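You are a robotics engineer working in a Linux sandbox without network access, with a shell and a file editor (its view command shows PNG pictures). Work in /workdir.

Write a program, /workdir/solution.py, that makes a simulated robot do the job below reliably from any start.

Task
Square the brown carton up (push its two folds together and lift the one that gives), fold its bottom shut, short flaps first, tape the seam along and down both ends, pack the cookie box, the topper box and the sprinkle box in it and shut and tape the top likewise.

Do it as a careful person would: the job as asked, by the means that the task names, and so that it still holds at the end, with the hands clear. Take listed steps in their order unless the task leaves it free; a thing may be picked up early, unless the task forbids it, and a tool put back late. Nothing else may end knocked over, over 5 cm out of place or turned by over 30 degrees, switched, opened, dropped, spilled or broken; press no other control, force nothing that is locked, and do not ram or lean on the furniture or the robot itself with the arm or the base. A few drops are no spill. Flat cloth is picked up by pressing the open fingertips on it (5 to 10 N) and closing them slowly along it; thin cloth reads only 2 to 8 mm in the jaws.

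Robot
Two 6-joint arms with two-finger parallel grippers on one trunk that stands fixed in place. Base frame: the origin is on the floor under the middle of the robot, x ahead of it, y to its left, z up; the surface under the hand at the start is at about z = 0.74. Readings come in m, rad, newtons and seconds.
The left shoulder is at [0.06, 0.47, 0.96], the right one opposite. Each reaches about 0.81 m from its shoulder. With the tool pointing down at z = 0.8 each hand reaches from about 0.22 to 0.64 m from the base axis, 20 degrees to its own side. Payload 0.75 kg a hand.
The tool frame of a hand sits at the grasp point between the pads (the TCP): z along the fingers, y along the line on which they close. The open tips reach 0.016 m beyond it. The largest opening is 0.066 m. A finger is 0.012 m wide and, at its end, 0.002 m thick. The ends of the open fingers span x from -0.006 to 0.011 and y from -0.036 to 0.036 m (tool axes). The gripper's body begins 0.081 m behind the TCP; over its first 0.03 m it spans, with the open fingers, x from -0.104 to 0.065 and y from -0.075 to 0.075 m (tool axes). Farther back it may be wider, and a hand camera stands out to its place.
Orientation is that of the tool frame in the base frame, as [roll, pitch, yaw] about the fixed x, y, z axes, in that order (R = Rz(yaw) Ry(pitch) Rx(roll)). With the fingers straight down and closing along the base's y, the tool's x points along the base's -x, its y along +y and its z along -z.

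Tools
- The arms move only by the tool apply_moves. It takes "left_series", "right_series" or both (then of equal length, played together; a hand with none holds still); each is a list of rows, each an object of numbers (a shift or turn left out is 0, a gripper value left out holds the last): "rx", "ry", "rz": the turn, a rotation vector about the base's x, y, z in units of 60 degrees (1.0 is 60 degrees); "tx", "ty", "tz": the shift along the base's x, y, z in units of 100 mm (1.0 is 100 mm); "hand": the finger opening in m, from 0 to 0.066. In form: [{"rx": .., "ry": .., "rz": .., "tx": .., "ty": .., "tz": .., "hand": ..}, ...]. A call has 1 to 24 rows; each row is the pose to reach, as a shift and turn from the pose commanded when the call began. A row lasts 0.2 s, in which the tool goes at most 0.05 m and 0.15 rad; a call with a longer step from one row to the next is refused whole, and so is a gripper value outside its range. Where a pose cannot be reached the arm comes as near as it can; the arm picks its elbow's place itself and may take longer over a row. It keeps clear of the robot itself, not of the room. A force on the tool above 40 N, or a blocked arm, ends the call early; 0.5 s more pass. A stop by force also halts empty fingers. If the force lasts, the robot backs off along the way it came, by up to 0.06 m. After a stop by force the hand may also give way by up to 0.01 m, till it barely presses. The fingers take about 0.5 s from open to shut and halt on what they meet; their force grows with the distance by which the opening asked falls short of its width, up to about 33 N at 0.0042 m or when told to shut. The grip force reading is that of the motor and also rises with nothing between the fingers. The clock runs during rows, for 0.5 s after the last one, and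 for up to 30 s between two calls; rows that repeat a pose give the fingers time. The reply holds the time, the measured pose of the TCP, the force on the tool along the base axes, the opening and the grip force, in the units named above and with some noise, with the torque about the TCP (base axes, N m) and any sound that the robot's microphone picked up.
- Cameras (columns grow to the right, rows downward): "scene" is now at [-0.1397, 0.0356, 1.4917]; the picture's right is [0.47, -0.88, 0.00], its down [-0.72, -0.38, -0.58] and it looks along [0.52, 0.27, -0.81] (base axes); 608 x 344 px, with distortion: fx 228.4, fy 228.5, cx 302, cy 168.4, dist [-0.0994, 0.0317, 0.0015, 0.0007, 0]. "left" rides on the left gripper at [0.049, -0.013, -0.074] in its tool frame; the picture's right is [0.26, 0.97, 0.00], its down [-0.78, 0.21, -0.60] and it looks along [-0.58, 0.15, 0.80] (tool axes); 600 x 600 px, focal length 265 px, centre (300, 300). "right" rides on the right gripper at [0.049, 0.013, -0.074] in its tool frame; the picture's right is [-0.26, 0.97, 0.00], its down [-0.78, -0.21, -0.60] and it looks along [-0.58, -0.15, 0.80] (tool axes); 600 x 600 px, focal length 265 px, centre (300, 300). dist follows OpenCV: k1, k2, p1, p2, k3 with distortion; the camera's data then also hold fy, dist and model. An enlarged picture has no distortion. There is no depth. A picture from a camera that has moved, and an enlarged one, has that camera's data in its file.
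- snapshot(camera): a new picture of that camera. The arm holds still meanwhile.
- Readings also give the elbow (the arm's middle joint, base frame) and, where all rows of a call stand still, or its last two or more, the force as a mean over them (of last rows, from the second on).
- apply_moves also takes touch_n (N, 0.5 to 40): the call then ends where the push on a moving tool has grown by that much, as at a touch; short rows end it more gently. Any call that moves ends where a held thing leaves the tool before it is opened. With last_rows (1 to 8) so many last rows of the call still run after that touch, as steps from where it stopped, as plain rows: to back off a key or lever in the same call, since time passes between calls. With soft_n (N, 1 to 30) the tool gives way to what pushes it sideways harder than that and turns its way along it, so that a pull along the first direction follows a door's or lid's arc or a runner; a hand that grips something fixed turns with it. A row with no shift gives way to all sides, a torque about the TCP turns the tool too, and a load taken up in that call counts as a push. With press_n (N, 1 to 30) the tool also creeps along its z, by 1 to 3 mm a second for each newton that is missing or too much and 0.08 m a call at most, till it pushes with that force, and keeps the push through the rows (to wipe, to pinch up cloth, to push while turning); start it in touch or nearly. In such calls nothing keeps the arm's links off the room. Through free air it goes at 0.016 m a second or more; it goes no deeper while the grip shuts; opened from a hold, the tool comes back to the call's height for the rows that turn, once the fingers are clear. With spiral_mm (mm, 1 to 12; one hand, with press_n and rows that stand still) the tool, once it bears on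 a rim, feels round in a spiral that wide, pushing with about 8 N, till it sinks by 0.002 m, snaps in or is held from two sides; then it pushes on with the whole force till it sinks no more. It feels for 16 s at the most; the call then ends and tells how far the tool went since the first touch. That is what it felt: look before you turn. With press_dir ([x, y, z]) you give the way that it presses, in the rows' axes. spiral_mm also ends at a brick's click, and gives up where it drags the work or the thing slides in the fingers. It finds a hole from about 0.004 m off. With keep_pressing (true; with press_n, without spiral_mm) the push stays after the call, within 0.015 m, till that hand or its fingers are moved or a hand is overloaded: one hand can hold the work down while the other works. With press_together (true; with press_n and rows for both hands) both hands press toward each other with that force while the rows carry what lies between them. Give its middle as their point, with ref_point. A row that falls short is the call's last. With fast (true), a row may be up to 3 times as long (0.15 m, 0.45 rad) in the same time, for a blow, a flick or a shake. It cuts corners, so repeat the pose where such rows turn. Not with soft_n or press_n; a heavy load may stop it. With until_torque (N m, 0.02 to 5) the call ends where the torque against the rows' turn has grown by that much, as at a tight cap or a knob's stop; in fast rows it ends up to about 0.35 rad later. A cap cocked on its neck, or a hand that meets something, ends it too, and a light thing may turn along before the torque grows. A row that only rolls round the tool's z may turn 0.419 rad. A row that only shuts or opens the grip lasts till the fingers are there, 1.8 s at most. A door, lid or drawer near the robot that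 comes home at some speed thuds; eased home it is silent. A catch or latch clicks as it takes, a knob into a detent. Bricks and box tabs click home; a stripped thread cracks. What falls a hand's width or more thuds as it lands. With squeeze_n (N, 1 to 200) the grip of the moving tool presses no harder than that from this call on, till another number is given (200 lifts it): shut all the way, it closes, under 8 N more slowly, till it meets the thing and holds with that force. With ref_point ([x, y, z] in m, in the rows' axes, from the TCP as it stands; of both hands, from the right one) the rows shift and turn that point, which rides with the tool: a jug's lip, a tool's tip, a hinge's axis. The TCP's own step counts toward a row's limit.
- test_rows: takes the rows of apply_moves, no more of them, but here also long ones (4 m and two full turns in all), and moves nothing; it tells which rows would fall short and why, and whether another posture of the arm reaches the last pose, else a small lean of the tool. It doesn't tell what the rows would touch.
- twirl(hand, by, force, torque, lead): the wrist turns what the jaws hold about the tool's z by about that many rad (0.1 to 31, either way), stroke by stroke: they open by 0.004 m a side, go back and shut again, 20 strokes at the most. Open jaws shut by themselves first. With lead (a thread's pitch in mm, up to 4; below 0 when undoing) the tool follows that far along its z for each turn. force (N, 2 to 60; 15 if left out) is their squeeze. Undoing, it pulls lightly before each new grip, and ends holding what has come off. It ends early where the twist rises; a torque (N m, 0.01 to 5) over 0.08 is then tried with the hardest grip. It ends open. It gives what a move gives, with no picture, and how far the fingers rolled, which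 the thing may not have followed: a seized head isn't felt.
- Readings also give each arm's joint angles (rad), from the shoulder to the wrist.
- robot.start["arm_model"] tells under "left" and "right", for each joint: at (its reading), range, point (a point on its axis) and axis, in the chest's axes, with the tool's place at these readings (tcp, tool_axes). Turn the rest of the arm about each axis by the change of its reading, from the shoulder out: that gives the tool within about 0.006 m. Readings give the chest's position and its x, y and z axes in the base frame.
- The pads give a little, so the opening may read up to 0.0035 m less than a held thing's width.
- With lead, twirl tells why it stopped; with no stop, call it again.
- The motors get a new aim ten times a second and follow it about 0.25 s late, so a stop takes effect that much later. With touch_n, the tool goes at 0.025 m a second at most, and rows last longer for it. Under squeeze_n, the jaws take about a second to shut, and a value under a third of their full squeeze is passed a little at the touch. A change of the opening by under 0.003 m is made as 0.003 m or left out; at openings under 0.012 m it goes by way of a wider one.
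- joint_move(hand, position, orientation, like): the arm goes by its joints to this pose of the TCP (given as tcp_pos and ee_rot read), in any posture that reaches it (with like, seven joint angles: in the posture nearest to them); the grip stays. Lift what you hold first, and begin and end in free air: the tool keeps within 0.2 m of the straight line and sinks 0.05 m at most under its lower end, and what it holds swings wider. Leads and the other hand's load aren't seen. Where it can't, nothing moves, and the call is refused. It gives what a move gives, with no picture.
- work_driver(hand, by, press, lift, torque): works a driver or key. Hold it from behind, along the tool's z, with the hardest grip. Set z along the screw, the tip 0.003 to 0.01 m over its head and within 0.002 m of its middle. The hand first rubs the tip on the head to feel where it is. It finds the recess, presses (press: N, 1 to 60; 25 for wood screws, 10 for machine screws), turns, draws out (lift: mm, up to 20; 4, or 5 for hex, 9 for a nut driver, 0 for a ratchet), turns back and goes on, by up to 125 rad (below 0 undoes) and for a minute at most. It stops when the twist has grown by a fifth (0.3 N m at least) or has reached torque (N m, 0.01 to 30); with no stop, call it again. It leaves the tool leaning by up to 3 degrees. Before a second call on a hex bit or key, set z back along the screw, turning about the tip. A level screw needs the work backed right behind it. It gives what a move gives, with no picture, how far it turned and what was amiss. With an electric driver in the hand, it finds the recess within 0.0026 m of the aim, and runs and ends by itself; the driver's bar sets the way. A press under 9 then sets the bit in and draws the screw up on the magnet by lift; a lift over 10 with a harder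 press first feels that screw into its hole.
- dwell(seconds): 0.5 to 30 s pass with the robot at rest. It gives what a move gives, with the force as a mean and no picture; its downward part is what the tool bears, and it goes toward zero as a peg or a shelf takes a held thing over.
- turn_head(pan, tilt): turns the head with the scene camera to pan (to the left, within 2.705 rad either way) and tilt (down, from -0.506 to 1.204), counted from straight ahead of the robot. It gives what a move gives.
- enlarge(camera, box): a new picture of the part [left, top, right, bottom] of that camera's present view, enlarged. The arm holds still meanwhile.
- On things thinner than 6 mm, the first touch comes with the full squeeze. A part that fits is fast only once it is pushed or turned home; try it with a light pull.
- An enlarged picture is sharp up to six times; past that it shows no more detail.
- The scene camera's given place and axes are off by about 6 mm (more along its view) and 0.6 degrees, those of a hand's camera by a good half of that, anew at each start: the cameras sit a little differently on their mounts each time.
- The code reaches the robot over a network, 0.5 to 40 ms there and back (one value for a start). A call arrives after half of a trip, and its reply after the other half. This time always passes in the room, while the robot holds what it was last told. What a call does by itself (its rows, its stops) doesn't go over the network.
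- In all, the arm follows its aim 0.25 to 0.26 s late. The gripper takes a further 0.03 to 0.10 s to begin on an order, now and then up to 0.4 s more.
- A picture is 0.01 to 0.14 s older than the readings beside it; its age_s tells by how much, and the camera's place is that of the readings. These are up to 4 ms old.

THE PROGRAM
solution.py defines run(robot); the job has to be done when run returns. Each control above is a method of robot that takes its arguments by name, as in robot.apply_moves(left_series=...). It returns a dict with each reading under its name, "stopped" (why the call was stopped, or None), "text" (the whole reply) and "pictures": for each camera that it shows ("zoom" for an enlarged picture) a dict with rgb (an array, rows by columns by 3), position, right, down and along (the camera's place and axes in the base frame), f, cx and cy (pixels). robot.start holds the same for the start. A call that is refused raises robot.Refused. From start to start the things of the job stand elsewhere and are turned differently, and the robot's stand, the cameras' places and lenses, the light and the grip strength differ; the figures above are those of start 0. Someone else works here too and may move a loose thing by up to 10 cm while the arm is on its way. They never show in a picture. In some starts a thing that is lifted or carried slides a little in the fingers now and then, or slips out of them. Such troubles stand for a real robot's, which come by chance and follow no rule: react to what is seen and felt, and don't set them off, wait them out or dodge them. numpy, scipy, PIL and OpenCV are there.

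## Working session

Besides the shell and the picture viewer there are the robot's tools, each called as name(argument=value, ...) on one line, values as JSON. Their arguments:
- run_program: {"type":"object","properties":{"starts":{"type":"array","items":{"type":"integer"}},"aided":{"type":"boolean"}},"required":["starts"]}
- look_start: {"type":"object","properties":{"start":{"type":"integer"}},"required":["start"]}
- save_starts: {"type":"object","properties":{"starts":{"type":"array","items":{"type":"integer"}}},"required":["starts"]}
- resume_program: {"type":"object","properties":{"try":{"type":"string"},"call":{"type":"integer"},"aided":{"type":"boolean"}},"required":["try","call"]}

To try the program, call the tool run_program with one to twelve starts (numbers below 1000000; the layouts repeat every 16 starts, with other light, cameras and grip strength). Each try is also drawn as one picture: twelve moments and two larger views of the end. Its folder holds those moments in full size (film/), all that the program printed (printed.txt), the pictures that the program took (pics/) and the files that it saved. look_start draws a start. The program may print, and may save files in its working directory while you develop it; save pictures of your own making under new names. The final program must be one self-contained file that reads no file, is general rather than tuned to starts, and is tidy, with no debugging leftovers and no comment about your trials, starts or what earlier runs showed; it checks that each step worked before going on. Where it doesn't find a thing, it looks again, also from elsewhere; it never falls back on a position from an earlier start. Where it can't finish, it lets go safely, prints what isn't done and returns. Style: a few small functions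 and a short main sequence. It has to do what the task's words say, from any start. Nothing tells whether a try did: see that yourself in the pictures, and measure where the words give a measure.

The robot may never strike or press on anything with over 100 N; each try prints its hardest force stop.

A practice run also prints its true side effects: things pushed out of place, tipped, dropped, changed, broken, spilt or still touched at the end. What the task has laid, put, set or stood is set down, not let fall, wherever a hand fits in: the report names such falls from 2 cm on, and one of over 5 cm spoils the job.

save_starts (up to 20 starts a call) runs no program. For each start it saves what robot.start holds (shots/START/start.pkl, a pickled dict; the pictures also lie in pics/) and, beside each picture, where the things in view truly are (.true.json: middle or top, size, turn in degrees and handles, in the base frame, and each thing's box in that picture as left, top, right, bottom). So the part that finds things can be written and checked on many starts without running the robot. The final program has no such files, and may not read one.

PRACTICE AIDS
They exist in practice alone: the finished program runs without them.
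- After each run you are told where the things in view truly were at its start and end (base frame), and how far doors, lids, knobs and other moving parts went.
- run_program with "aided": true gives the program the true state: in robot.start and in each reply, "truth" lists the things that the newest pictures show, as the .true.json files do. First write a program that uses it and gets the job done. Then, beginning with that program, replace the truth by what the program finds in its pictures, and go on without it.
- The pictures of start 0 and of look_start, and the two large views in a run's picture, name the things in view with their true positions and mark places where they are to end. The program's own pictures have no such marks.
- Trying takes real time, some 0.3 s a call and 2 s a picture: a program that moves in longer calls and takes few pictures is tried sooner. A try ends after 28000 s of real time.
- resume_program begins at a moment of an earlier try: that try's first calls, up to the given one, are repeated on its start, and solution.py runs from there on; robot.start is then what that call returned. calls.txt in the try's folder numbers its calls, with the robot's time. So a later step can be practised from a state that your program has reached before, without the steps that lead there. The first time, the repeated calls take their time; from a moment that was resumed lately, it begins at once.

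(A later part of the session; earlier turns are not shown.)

run_program(starts=[22,24,39,32,43,29,41,44], aided=true)

```text
start 22: the program ran to its end; ended at 718 s after 428 calls; force stops 1, the hardest at 40 N; side effects: none; picture: runs/066_start22/film.png
truly, at the start (base frame, m): cookie box middle [0.72, 0.322, 0.759], turned -143.0 degrees; brown carton inside top [0.422, 0.075, 0.818], turned -98.0 degrees; topper box middle [0.686, 0.15, 0.757], turned 50.0 degrees; sprinkle box middle [0.633, -0.189, 0.758], turned 139.0 degrees; brown carton left bottom flap middle [0.387, 0.115, 0.748], turned to 0.0 degrees (shut 90.0, open 0.0); brown carton front bottom flap middle [0.378, 0.081, 0.742], turned to 0.0 degrees (shut 90.0, open 0.0); brown carton left wall middle [0.468, 0.104, 0.748], turned to 2.0 degrees (shut 90.0, open 0.0); brown carton back bottom flap middle [0.358, -0.067, 0.751], turned to 0.0 degrees (shut 90.0, open 0.0); brown carton back wall middle [0.443, -0.079, 0.751], turned to 178.0 degrees (shut 90.0, open 0.0); brown carton left top flap middle [0.55, 0.093, 0.748], turned to 0.0 degrees (shut 90.0, open 0.0); brown carton front top flap middle [0.549, 0.058, 0.742], turned to 0.0 degrees (shut 90.0, open 0.0); brown carton back top flap middle [0.529, -0.091, 0.751], turned to 0.0 degrees (shut 90.0, open 0.0); red tape gun middle [0.532, -0.335, 0.769], turned 8.0 degrees
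truly, at the end (base frame, m): brown carton middle [0.442, -0.115, 0.79], turned 127.0 degrees; cookie box middle [0.476, -0.022, 0.766], turned 36.0 degrees; topper box middle [0.517, -0.079, 0.762], turned -144.0 degrees; small dropper bottle middle [0.408, -0.529, 0.773], turned -115.0 degrees; small dropper bottle middle [0.448, -0.571, 0.773], turned -90.0 degrees; small dropper bottle middle [0.408, -0.613, 0.773], turned -65.0 degrees; red tape gun middle [0.526, -0.339, 0.769], turned 8.0 degrees; small dropper bottle middle [0.448, -0.655, 0.773], turned -115.0 degrees; brown carton front top flap middle [0.472, -0.092, 0.838], turned to 89.9 degrees (shut 90.0, open 0.0); small dropper bottle middle [0.408, -0.697, 0.773], turned -90.0 degrees; brown carton left top flap middle [0.55, -0.128, 0.834], turned to 90.1 degrees (shut 90.0, open 0.0); colour holder middle [0.518, -0.655, 0.753], turned -90.0 degrees; brown carton left wall middle [0.572, -0.159, 0.79], turned to 91.3 degrees (shut 90.0, open 0.0)
truly, parts that move: brown carton left bottom flap turns from 90 (shut) to 0 (open) degrees: 0 at the start, -0.7 to 155.3 on the way, 89.7 at the end; brown carton front bottom flap turns from 90 (shut) to 0 (open) degrees: 0 at the start, -2.4 to 90.5 on the way, 90 at the end; brown carton left wall turns from 90 (shut) to 0 (open) degrees: 2 at the start, 2 to 135 on the way, 91.3 at the end; brown carton back bottom flap turns from 90 (shut) to 0 (open) degrees: 0 at the start, 0 to 90.5 on the way, 90 at the end; brown carton back wall turns from 90 (shut) to 0 (open) degrees: 178 at the start, 45 to 178 on the way, 88.7 at the end; brown carton left top flap turns from 90 (shut) to 0 (open) degrees: 0 at the start, 0 to 149.8 on the way, 90.1 at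 the end; brown carton front top flap turns from 90 (shut) to 0 (open) degrees: 0 at the start, -94.5 to 90.3 on the way, 89.9 at the end; brown carton back top flap turns from 90 (shut) to 0 (open) degrees: 0 at the start, -80.9 to 90.3 on the way, 90.3 at the end
Trouble: stopped in row 3 (left hand): the arm was blocked; the commanded pose is now the measured one
Trouble: a hand does not reach its place
Trouble: stopped in row 3 (left hand): the arm was blocked (hand on something outside); the commanded pose is 
Trouble: a hand does not reach its place
Trouble: a hand does not reach its place
FAILED tape2 Trouble('gave up') ['g:9'] rt 2393

start 24: the program ran to its end; ended at 838 s after 511 calls; force stops 0; side effects: none; picture: runs/066_start24/film.png
truly, at the start (base frame, m): cookie box middle [0.437, 0.342, 0.759], turned 0.0 degrees; brown carton inside top [0.381, 0.14, 0.818], turned -90.0 degrees; topper box middle [0.613, 0.227, 0.757], turned -118.0 degrees; sprinkle box middle [0.621, -0.114, 0.758], turned -77.0 degrees; brown carton back bottom flap middle [0.337, -0.01, 0.751], turned to 0.0 degrees (shut 90.0, open 0.0); brown carton back wall middle [0.423, -0.01, 0.751], turned to 178.0 degrees (shut 90.0, open 0.0); brown carton back top flap middle [0.509, -0.01, 0.751], turned to 0.0 degrees (shut 90.0, open 0.0); brown carton front bottom flap middle [0.337, 0.14, 0.742], turned to 0.0 degrees (shut 90.0, open 0.0); brown carton left bottom flap middle [0.34, 0.175, 0.748], turned to 0.0 degrees (shut 90.0, open 0.0); brown carton left wall middle [0.423, 0.175, 0.748], turned to 2.0 degrees (shut 90.0, open 0.0); brown carton left top flap middle [0.505, 0.175, 0.748], turned to 0.0 degrees (shut 90.0, open 0.0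); red tape gun middle [0.452, -0.321, 0.769], turned 10.0 degrees
truly, at the end (base frame, m): brown carton middle [0.45, -0.113, 0.79], turned 129.0 degrees; cookie box middle [0.48, -0.025, 0.766], turned -139.0 degrees; topper box middle [0.526, -0.082, 0.763], turned 38.0 degrees; small dropper bottle middle [0.358, -0.529, 0.773], turned -115.0 degrees; red tape gun middle [0.453, -0.324, 0.769], turned 12.0 degrees; small dropper bottle middle [0.398, -0.571, 0.773], turned -90.0 degrees; small dropper bottle middle [0.358, -0.613, 0.773], turned -65.0 degrees; small dropper bottle middle [0.398, -0.655, 0.773], turned -115.0 degrees; small dropper bottle middle [0.358, -0.697, 0.773], turned -90.0 degrees; brown carton front top flap middle [0.48, -0.09, 0.838], turned to 90.1 degrees (shut 90.0, open 0.0); colour holder middle [0.468, -0.655, 0.753], turned -90.0 degrees; brown carton left top flap middle [0.558, -0.124, 0.833], turned to 91.0 degrees (shut 90.0, open 0.0); small dropper bottle middle [0.398, -0.739, 0.773], turned -65.0 degrees; brown carton left wall middle [0.581, -0.154, 0.79], turned to 91.1 degrees (shut 90.0, open 0.0)
truly, parts that move: brown carton back bottom flap turns from 90 (shut) to 0 (open) degrees: 0 at the start, 0 to 90.5 on the way, 90 at the end; brown carton back wall turns from 90 (shut) to 0 (open) degrees: 178 at the start, 45 to 178 on the way, 88.9 at the end; brown carton back top flap turns from 90 (shut) to 0 (open) degrees: 0 at the start, -81 to 90.3 on the way, 90.3 at the end; brown carton front bottom flap turns from 90 (shut) to 0 (open) degrees: 0 at the start, -0.9 to 90.5 on the way, 90 at the end; brown carton left bottom flap turns from 90 (shut) to 0 (open) degrees: 0 at the start, 0 to 155.5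 on the way, 89.7 at the end; brown carton left wall turns from 90 (shut) to 0 (open) degrees: 2 at the start, 2 to 135 on the way, 91.1 at the end; brown carton left top flap turns from 90 (shut) to 0 (open) degrees: 0 at the start, 0 to 151.4 on the way, 91 at the end; brown carton front top flap turns from 90 (shut) to 0 (open) degrees: 0 at the start, -92.7 to 90.3 on the way, 90.1 at the end
Trouble: a hand does not reach its place
Trouble: a hand does not reach its place
Trouble: a hand does not reach its place
Trouble: a hand does not reach its place
Trouble: a hand does not reach its place
FAILED tape2 Trouble('gave up') ['g:9'] rt 2744

start 39: the program ran to its end; ended at 748 s after 434 calls; force stops 2, the hardest at 40 N; side effects: none; picture: runs/066_start39/film.png
truly, at the start (base frame, m): brown carton middle [0.419, 0.026, 0.742], turned -107.0 degrees; cookie box middle [0.391, 0.32, 0.759], turned -148.0 degrees; brown carton inside top [0.379, 0.038, 0.818], turned -107.0 degrees; topper box middle [0.512, 0.263, 0.757], turned 104.0 degrees; sprinkle box middle [0.634, -0.058, 0.758], turned -57.0 degrees; brown carton back wall middle [0.375, -0.118, 0.751], turned to 178.0 degrees (shut 90.0, open 0.0); brown carton back bottom flap middle [0.293, -0.092, 0.751], turned to 0.0 degrees (shut 90.0, open 0.0); brown carton back top flap middle [0.458, -0.143, 0.751], turned to 0.0 degrees (shut 90.0, open 0.0); brown carton front bottom flap middle [0.337, 0.051, 0.742], turned to 0.0 degrees (shut 90.0, open 0.0); brown carton left wall middle [0.43, 0.059, 0.748], turned to 2.0 degrees (shut 90.0, open 0.0); brown carton left bottom flap middle [0.351, 0.083, 0.748], turned to 0.0 degrees (shut 90.0, open 0.0); brown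 carton front top flap middle [0.502, 0.0, 0.742], turned to 0.0 degrees (shut 90.0, open 0.0); brown carton left top flap middle [0.508, 0.035, 0.748], turned to 0.0 degrees (shut 90.0, open 0.0); red tape gun middle [0.545, -0.271, 0.769], turned 27.0 degrees
truly, at the end (base frame, m): brown carton middle [0.463, -0.116, 0.79], turned 132.0 degrees; cookie box middle [0.484, -0.018, 0.766], turned 42.0 degrees; topper box middle [0.529, -0.072, 0.762], turned 41.0 degrees; small dropper bottle middle [0.358, -0.529, 0.773], turned -115.0 degrees; small dropper bottle middle [0.398, -0.571, 0.773], turned -90.0 degrees; small dropper bottle middle [0.358, -0.613, 0.773], turned -65.0 degrees; small dropper bottle middle [0.398, -0.655, 0.773], turned -115.0 degrees; small dropper bottle middle [0.358, -0.697, 0.773], turned -90.0 degrees; red tape gun middle [0.552, -0.274, 0.769], turned 27.0 degrees; colour holder middle [0.468, -0.655, 0.753], turned -90.0 degrees; brown carton front top flap middle [0.492, -0.09, 0.838], turned to 90.1 degrees (shut 90.0, open 0.0); brown carton left top flap middle [0.571, -0.119, 0.834], turned to 90.5 degrees (shut 90.0, open 0.0); small dropper bottle middle [0.398, -0.739, 0.773], turned -65.0 degrees
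truly, parts that move: brown carton back wall turns from 90 (shut) to 0 (open) degrees: 178 at the start, 45 to 178 on the way, 89.3 at the end; brown carton back bottom flap turns from 90 (shut) to 0 (open) degrees: 0 at the start, -1.5 to 90.6 on the way, 90 at the end; brown carton back top flap turns from 90 (shut) to 0 (open) degrees: 0 at the start, -80.9 to 90.4 on the way, 90.3 at the end; brown carton front bottom flap turns from 90 (shut) to 0 (open) degrees: 0 at the start, -1.5 to 90.4 on the way, 90 at the end; brown carton left wall turns from 90 (shut) to 0 (open) degrees: 2 at the start, 2 to 135 on the way, 90.7 at the end; brown carton left bottom flap turns from 90 (shut) to 0 (open) degrees: 0 at the start, -1.1 to 154.8 on the way, 89.7 at the end; brown carton front top flap turns from 90 (shut) to 0 (open) degrees: 0 at the start, -96.9 to 90.5 on the way, 90.1 at the end; brown carton left top flap turns from 90 (shut) to 0 (open) degrees: 0 at the start, 0 to 150.6 on the way, 90.5 at the end
Trouble: a hand does not reach its place
Trouble: a hand does not reach its place
Trouble: stopped in row 3 (right hand): the force on the tool passed its limit at 40 N (the readings are from 
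Trouble: stopped in row 3 (right hand): the arm was blocked; the commanded pose is now the measured one
Trouble: stopped in row 2 (right hand): the force on the tool passed its limit at 40 N (the readings are from 
FAILED tape2 Trouble('gave up') ['g:9'] rt 2447

start 32: the program ran to its end; ended at 736 s after 413 calls; force stops 0; side effects: none; picture: runs/066_start32/film.png
truly, at the start (base frame, m): brown carton middle [0.351, 0.137, 0.742], turned -71.0 degrees; cookie box middle [0.591, 0.168, 0.759], turned 154.0 degrees; brown carton inside top [0.312, 0.124, 0.818], turned -71.0 degrees; topper box middle [0.59, 0.387, 0.757], turned -179.0 degrees; sprinkle box middle [0.588, -0.133, 0.758], turned 13.0 degrees; brown carton back bottom flap middle [0.319, -0.032, 0.751], turned to 0.0 degrees (shut 90.0, open 0.0); brown carton back wall middle [0.4, -0.004, 0.751], turned to 178.0 degrees (shut 90.0, open 0.0); brown carton front bottom flap middle [0.27, 0.109, 0.742], turned to 0.0 degrees (shut 90.0, open 0.0); brown carton left bottom flap middle [0.262, 0.144, 0.748], turned to 0.0 degrees (shut 90.0, open 0.0); brown carton back top flap middle [0.482, 0.024, 0.751], turned to 0.0 degrees (shut 90.0, open 0.0); brown carton left top flap middle [0.418, 0.197, 0.748], turned to 0.0 degrees (shut 90.0, open 0.0); brown carton left wall middle [0.34, 0.171, 0.748], turned to 2.0 degrees (shut 90.0, open 0.0); brown carton front top flap middle [0.433, 0.165, 0.742], turned to 0.0 degrees (shut 90.0, open 0.0); red tape gun middle [0.468, -0.302, 0.769], turned 20.0 degrees
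truly, at the end (base frame, m): brown carton middle [0.454, -0.114, 0.79], turned 129.0 degrees; cookie box middle [0.478, -0.026, 0.766], turned 39.0 degrees; topper box middle [0.524, -0.079, 0.762], turned 38.0 degrees; small dropper bottle middle [0.308, -0.529, 0.773], turned -115.0 degrees; small dropper bottle middle [0.348, -0.571, 0.773], turned -90.0 degrees; small dropper bottle middle [0.308, -0.613, 0.773], turned -65.0 degrees; red tape gun middle [0.471, -0.31, 0.769], turned 18.0 degrees; small dropper bottle middle [0.348, -0.655, 0.773], turned -115.0 degrees; colour holder middle [0.418, -0.655, 0.753], turned -90.0 degrees; small dropper bottle middle [0.308, -0.697, 0.773], turned -90.0 degrees; brown carton front top flap middle [0.484, -0.089, 0.838], turned to 90.2 degrees (shut 90.0, open 0.0); brown carton left top flap middle [0.562, -0.122, 0.833], turned to 91.0 degrees (shut 90.0, open 0.0); small dropper bottle middle [0.348, -0.739, 0.773], turned -65.0 degrees; brown carton left wall middle [0.586, -0.152, 0.79], turned to 90.9 degrees (shut 90.0, open 0.0)
truly, parts that move: brown carton back bottom flap turns from 90 (shut) to 0 (open) degrees: 0 at the start, -1.3 to 90.6 on the way, 90 at the end; brown carton back wall turns from 90 (shut) to 0 (open) degrees: 178 at the start, 45 to 178 on the way, 89.1 at the end; brown carton front bottom flap turns from 90 (shut) to 0 (open) degrees: 0 at the start, -1 to 90.5 on the way, 90 at the end; brown carton left bottom flap turns from 90 (shut) to 0 (open) degrees: 0 at the start, -0.7 to 155.3 on the way, 89.7 at the end; brown carton back top flap turns from 90 (shut) to 0 (open) degrees: 0 at the start, -81 to 90.3 on the way, 90.3 at the end; brown carton left top flap turns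 from 90 (shut) to 0 (open) degrees: 0 at the start, 0 to 151.3 on the way, 91 at the end; brown carton left wall turns from 90 (shut) to 0 (open) degrees: 2 at the start, 2 to 135 on the way, 90.9 at the end; brown carton front top flap turns from 90 (shut) to 0 (open) degrees: 0 at the start, -92.9 to 90.4 on the way, 90.2 at the end
stop before end call 413 rt 2442

start 43: the program ran to its end; ended at 633 s after 371 calls; force stops 0; side effects: none; picture: runs/066_start43/film.png
truly, at the start (base frame, m): brown carton middle [0.423, 0.14, 0.742], turned -90.0 degrees; cookie box middle [0.619, 0.215, 0.759], turned -132.0 degrees; brown carton inside top [0.381, 0.14, 0.818], turned -90.0 degrees; topper box middle [0.625, 0.426, 0.757], turned 88.0 degrees; sprinkle box middle [0.505, -0.179, 0.758], turned 169.0 degrees; brown carton back bottom flap middle [0.337, -0.01, 0.751], turned to 0.0 degrees (shut 90.0, open 0.0); brown carton back wall middle [0.423, -0.01, 0.751], turned to 178.0 degrees (shut 90.0, open 0.0); brown carton back top flap middle [0.509, -0.01, 0.751], turned to 0.0 degrees (shut 90.0, open 0.0); brown carton left wall middle [0.423, 0.175, 0.748], turned to 2.0 degrees (shut 90.0, open 0.0); brown carton left bottom flap middle [0.341, 0.175, 0.748], turned to 0.0 degrees (shut 90.0, open 0.0); brown carton left top flap middle [0.505, 0.175, 0.748], turned to 0.0 degrees (shut 90.0, open 0.0); brown carton front bottom flap middle [0.337, 0.14, 0.742], turned to 0.0 degrees (shut 90.0, open 0.0); brown carton front top flap middle [0.509, 0.14, 0.742], turned to 0.0 degrees (shut 90.0, open 0.0); red tape gun middle [0.452, -0.321, 0.769], turned 10.0 degrees
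truly, at the end (base frame, m): brown carton middle [0.448, -0.103, 0.79], turned 130.0 degrees; cookie box middle [0.474, -0.015, 0.766], turned -140.0 degrees; topper box middle [0.517, -0.07, 0.763], turned 39.0 degrees; small dropper bottle middle [0.358, -0.529, 0.773], turned -115.0 degrees; red tape gun middle [0.452, -0.327, 0.769], turned 10.0 degrees; small dropper bottle middle [0.398, -0.571, 0.773], turned -90.0 degrees; small dropper bottle middle [0.358, -0.613, 0.773], turned -65.0 degrees; small dropper bottle middle [0.398, -0.655, 0.773], turned -115.0 degrees; small dropper bottle middle [0.358, -0.697, 0.773], turned -90.0 degrees; colour holder middle [0.468, -0.655, 0.753], turned -90.0 degrees; brown carton front top flap middle [0.477, -0.078, 0.839], turned to 88.9 degrees (shut 90.0, open 0.0); brown carton left top flap middle [0.557, -0.111, 0.834], turned to 90.1 degrees (shut 90.0, open 0.0); small dropper bottle middle [0.398, -0.739, 0.773], turned -65.0 degrees
truly, parts that move: brown carton back bottom flap turns from 90 (shut) to 0 (open) degrees: 0 at the start, -0.5 to 90.5 on the way, 90 at the end; brown carton back wall turns from 90 (shut) to 0 (open) degrees: 178 at the start, 45 to 178 on the way, 88.2 at the end; brown carton back top flap turns from 90 (shut) to 0 (open) degrees: 0 at the start, -80.8 to 90.3 on the way, 89.3 at the end; brown carton left wall turns from 90 (shut) to 0 (open) degrees: 2 at the start, 2 to 135 on the way, 91.8 at the end; brown carton left bottom flap turns from 90 (shut) to 0 (open) degrees: 0 at the start, -1.2 to 155.6 on the way, 89.7 at the end; brown carton left top flap turns from 90 (shut) to 0 (open) degrees: 0 at the start, 0 to 150 on the way, 90.1 at the end; brown carton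 front bottom flap turns from 90 (shut) to 0 (open) degrees: 0 at the start, -0.7 to 90.4 on the way, 90 at the end; brown carton front top flap turns from 90 (shut) to 0 (open) degrees: 0 at the start, -93.7 to 90.3 on the way, 88.9 at the end
stop before end call 371 rt 2145

start 29: the program ran to its end; ended at 859 s after 490 calls; force stops 0; side effects: none; picture: runs/066_start29/film.png
truly, at the start (base frame, m): brown carton middle [0.324, 0.243, 0.742], turned -80.0 degrees; cookie box middle [0.449, 0.414, 0.759], turned 170.0 degrees; brown carton inside top [0.282, 0.236, 0.818], turned -80.0 degrees; topper box middle [0.596, 0.278, 0.757], turned 12.0 degrees; sprinkle box middle [0.572, -0.066, 0.758], turned -8.0 degrees; brown carton back bottom flap middle [0.265, 0.08, 0.751], turned to 0.0 degrees (shut 90.0, open 0.0); brown carton back wall middle [0.35, 0.096, 0.751], turned to 178.0 degrees (shut 90.0, open 0.0); brown carton left top flap middle [0.399, 0.292, 0.748], turned to 0.0 degrees (shut 90.0, open 0.0); brown carton left wall middle [0.317, 0.278, 0.748], turned to 2.0 degrees (shut 90.0, open 0.0); brown carton back top flap middle [0.435, 0.111, 0.751], turned to 0.0 degrees (shut 90.0, open 0.0); brown carton front top flap middle [0.409, 0.258, 0.742], turned to 0.0 degrees (shut 90.0, open 0.0); brown carton left bottom flap middle [0.236, 0.263, 0.748], turned to 0.0 degrees (shut 90.0, open 0.0); brown carton front bottom flap middle [0.239, 0.228, 0.742], turned to 0.0 degrees (shut 90.0, open 0.0); red tape gun middle [0.412, -0.208, 0.769], turned 0.0 degrees
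truly, at the end (base frame, m): brown carton middle [0.448, -0.051, 0.79], turned 141.0 degrees; cookie box middle [0.451, 0.039, 0.766], turned 49.0 degrees; brown carton inside top [0.495, 0.009, 0.748], turned 141.0 degrees; topper box middle [0.514, 0.005, 0.762], turned -130.0 degrees; small dropper bottle middle [0.308, -0.429, 0.773], turned -115.0 degrees; small dropper bottle middle [0.348, -0.471, 0.773], turned -90.0 degrees; small dropper bottle middle [0.308, -0.513, 0.773], turned -65.0 degrees; small dropper bottle middle [0.348, -0.555, 0.773], turned -115.0 degrees; small dropper bottle middle [0.308, -0.597, 0.773], turned -90.0 degrees; colour holder middle [0.418, -0.555, 0.753], turned -90.0 degrees; red tape gun middle [0.413, -0.215, 0.769], turned -1.0 degrees; small dropper bottle middle [0.348, -0.639, 0.773], turned -65.0 degrees; small dropper bottle middle [0.308, -0.681, 0.773], turned -115.0 degrees; brown carton right wall middle [0.41, 0.078, 0.79], turned to 91.5 degrees (shut 90.0, open 0.0); brown carton right top flap middle [0.439, 0.053, 0.834], turned to 90.0 degrees (shut 90.0, open 0.0); striped tea towel middle [0.607, -0.546, 0.767], its own corners [[0.62, -0.404, 0.766], [0.542, -0.546, 0.745], [0.688, -0.648, 0.747], [0.677, -0.562, 0.745]], 20% lying open
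truly, parts that move: brown carton back bottom flap turns from 90 (shut) to 0 (open) degrees: 0 at the start, 0 to 90.5 on the way, 90 at the end; brown carton back wall turns from 90 (shut) to 0 (open) degrees: 178 at the start, 45 to 178 on the way, 88.5 at the end; brown carton left top flap turns from 90 (shut) to 0 (open) degrees: 0 at the start, 0 to 149.6 on the way, 90 at the end; brown carton left wall turns from 90 (shut) to 0 (open) degrees: 2 at the start, 2 to 135 on the way, 91.5 at the end; brown carton back top flap turns from 90 (shut) to 0 (open) degrees: 0 at the start, -80.2 to 90.3 on the way, 90.3 at the end; brown carton front top flap turns from 90 (shut) to 0 (open) degrees: 0 at the start, -89.6 to 90.3 on the way, 89.1 at the end; brown carton left bottom flap turns from 90 (shut) to 0 (open) degrees: 0 at the start, -1.3 to 155.3 on the way, 89.7 at the end; brown carton front bottom flap turns from 90 (shut) to 0 (open) degrees: 0 at the start, -1.8 to 90.5 on the way, 90 at the end
Trouble: stopped in row 5 (left hand): the held thing left the tool; the commanded pose is now the measured on
stop before end call 490 rt 2820

start 41: the program ran to its end; ended at 890 s after 524 calls; force stops 1, the hardest at 46 N; side effects: none; picture: runs/066_start41/film.png
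truly, at the start (base frame, m): brown carton middle [0.403, 0.156, 0.742], turned -79.0 degrees; cookie box middle [0.357, 0.359, 0.759], turned -105.0 degrees; brown carton inside top [0.362, 0.148, 0.818], turned -79.0 degrees; topper box middle [0.617, 0.263, 0.757], turned 78.0 degrees; sprinkle box middle [0.537, -0.159, 0.758], turned 6.0 degrees; brown carton left wall middle [0.397, 0.19, 0.748], turned to 2.0 degrees (shut 90.0, open 0.0); brown carton left top flap middle [0.478, 0.206, 0.748], turned to 0.0 degrees (shut 90.0, open 0.0); brown carton left bottom flap middle [0.316, 0.174, 0.748], turned to 0.0 degrees (shut 90.0, open 0.0); brown carton back bottom flap middle [0.347, -0.008, 0.751], turned to 0.0 degrees (shut 90.0, open 0.0); brown carton front top flap middle [0.488, 0.172, 0.742], turned to 0.0 degrees (shut 90.0, open 0.0); brown carton front bottom flap middle [0.319, 0.139, 0.742], turned to 0.0 degrees (shut 90.0, open 0.0); brown carton back wall middle [0.432, 0.009, 0.751], turned to 178.0 degrees (shut 90.0, open 0.0); brown carton back top flap middle [0.517, 0.025, 0.751], turned to 0.0 degrees (shut 90.0, open 0.0)
truly, at the end (base frame, m): brown carton middle [0.451, -0.105, 0.79], turned 129.0 degrees; cookie box middle [0.487, -0.017, 0.766], turned -142.0 degrees; topper box middle [0.53, -0.072, 0.763], turned 37.0 degrees; small dropper bottle middle [0.358, -0.529, 0.773], turned -115.0 degrees; small dropper bottle middle [0.398, -0.571, 0.773], turned -90.0 degrees; red tape gun middle [0.485, -0.297, 0.786], turned -37.0 degrees; small dropper bottle middle [0.358, -0.613, 0.773], turned -65.0 degrees; small dropper bottle middle [0.398, -0.655, 0.773], turned -115.0 degrees; small dropper bottle middle [0.358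, -0.697, 0.773], turned -90.0 degrees; colour holder middle [0.468, -0.655, 0.753], turned -90.0 degrees; brown carton front top flap middle [0.481, -0.082, 0.838], turned to 90.3 degrees (shut 90.0, open 0.0); brown carton left top flap middle [0.559, -0.116, 0.834], turned to 90.4 degrees (shut 90.0, open 0.0); small dropper bottle middle [0.398, -0.739, 0.773], turned -65.0 degrees
truly, parts that move: brown carton left wall turns from 90 (shut) to 0 (open) degrees: 2 at the start, 2 to 135 on the way, 91.5 at the end; brown carton left top flap turns from 90 (shut) to 0 (open) degrees: 0 at the start, 0 to 150.5 on the way, 90.4 at the end; brown carton left bottom flap turns from 90 (shut) to 0 (open) degrees: 0 at the start, -2 to 155.2 on the way, 89.7 at the end; brown carton back bottom flap turns from 90 (shut) to 0 (open) degrees: 0 at the start, 0 to 90.5 on the way, 90 at the end; brown carton front top flap turns from 90 (shut) to 0 (open) degrees: 0 at the start, -92.7 to 90.4 on the way, 90.3 at the end; brown carton front bottom flap turns from 90 (shut) to 0 (open) degrees: 0 at the start, -1.4 to 90.5 on the way, 90 at the end; brown carton back wall turns from 90 (shut) to 0 (open) degrees: 178 at the start, 45 to 178 on the way, 88.5 at the end; brown carton back top flap turns from 90 (shut) to 0 (open) degrees: 0 at the start, -80.5 to 90.3 on the way, 89.9 at the end
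Trouble: stopped in row 20 (right hand): the held thing left the tool; the commanded pose is now the measured 
Trouble: stopped in row 3 (right hand): the force on the tool passed its limit at 46 N (the readings are from 
Trouble: the handle of the gun does not come between the fingers
Trouble: the handle of the gun does not come between the fingers
Trouble: it found no way there; nothing moved
FAILED tape2 Trouble('gave up') ['g:9'] rt 2930

start 44: the program ran to its end; ended at 994 s after 592 calls; force stops 1, the hardest at 40 N; side effects: none; picture: runs/066_start44/film.png
truly, at the start (base frame, m): brown carton middle [0.479, 0.144, 0.742], turned -118.0 degrees; cookie box middle [0.378, 0.411, 0.759], turned -59.0 degrees; brown carton inside top [0.441, 0.164, 0.818], turned -118.0 degrees; topper box middle [0.621, 0.362, 0.757], turned -39.0 degrees; sprinkle box middle [0.548, -0.12, 0.758], turned 45.0 degrees; brown carton back bottom flap middle [0.333, 0.051, 0.751], turned to 0.0 degrees (shut 90.0, open 0.0); brown carton back wall middle [0.409, 0.011, 0.751], turned to 178.0 degrees (shut 90.0, open 0.0); brown carton back top flap middle [0.486, -0.028, 0.751], turned to 0.0 degrees (shut 90.0, open 0.0); brown carton left bottom flap middle [0.422, 0.214, 0.748], turned to 0.0 degrees (shut 90.0, open 0.0); brown carton front bottom flap middle [0.402, 0.184, 0.742], turned to 0.0 degrees (shut 90.0, open 0.0); brown carton left wall middle [0.495, 0.175, 0.748], turned to 2.0 degrees (shut 90.0, open 0.0); brown carton left top flap middle [0.568, 0.137, 0.748], turned to 0.0 degrees (shut 90.0, open 0.0); brown carton front top flap middle [0.555, 0.104, 0.742], turned to 0.0 degrees (shut 90.0, open 0.0); red tape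 gun middle [0.438, -0.314, 0.769], turned 18.0 degrees
truly, at the end (base frame, m): brown carton middle [0.465, -0.134, 0.79], turned 129.0 degrees; cookie box middle [0.497, -0.045, 0.766], turned -142.0 degrees; topper box middle [0.543, -0.101, 0.763], turned -142.0 degrees; small dropper bottle middle [0.358, -0.529, 0.773], turned -115.0 degrees; red tape gun middle [0.44, -0.322, 0.769], turned 15.0 degrees; small dropper bottle middle [0.398, -0.571, 0.773], turned -90.0 degrees; small dropper bottle middle [0.358, -0.613, 0.773], turned -65.0 degrees; small dropper bottle middle [0.398, -0.655, 0.773], turned -115.0 degrees; small dropper bottle middle [0.358, -0.697, 0.773], turned -90.0 degrees; brown carton front top flap middle [0.495, -0.11, 0.838], turned to 90.1 degrees (shut 90.0, open 0.0); colour holder middle [0.468, -0.655, 0.753], turned -90.0 degrees; brown carton left top flap middle [0.571, -0.144, 0.834], turned to 90.3 degrees (shut 90.0, open 0.0); small dropper bottle middle [0.398, -0.739, 0.773], turned -65.0 degrees; brown carton left wall middle [0.595, -0.173, 0.79], turned to 90.2 degrees (shut 90.0, open 0.0)
truly, parts that move: brown carton back bottom flap turns from 90 (shut) to 0 (open) degrees: 0 at the start, 0 to 90.6 on the way, 90 at the end; brown carton back wall turns from 90 (shut) to 0 (open) degrees: 178 at the start, 45 to 178 on the way, 89.8 at the end; brown carton back top flap turns from 90 (shut) to 0 (open) degrees: 0 at the start, -81 to 90.3 on the way, 90.3 at the end; brown carton left bottom flap turns from 90 (shut) to 0 (open) degrees: 0 at the start, -1.2 to 156.1 on the way, 89.7 at the end; brown carton front bottom flap turns from 90 (shut) to 0 (open) degrees: 0 at the start, -1.4 to 90.5 on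 the way, 90 at the end; brown carton left wall turns from 90 (shut) to 0 (open) degrees: 2 at the start, 2 to 135 on the way, 90.2 at the end; brown carton left top flap turns from 90 (shut) to 0 (open) degrees: 0 at the start, 0 to 150.3 on the way, 90.3 at the end; brown carton front top flap turns from 90 (shut) to 0 (open) degrees: 0 at the start, -91.3 to 90.3 on the way, 90.1 at the end
Trouble: stopped in row 5 (left hand): the held thing left the tool; the commanded pose is now the measured on
Trouble: stopped in row 9 (left hand): the force on the tool passed its limit at 40 N (the readings are from a
Trouble: stopped in row 6 (left hand): the held thing left the tool; the commanded pose is now the measured on
Trouble: a hand does not reach its place
Not done: the tape does not look whole on the near end
stop before end call 592 rt 3386
```

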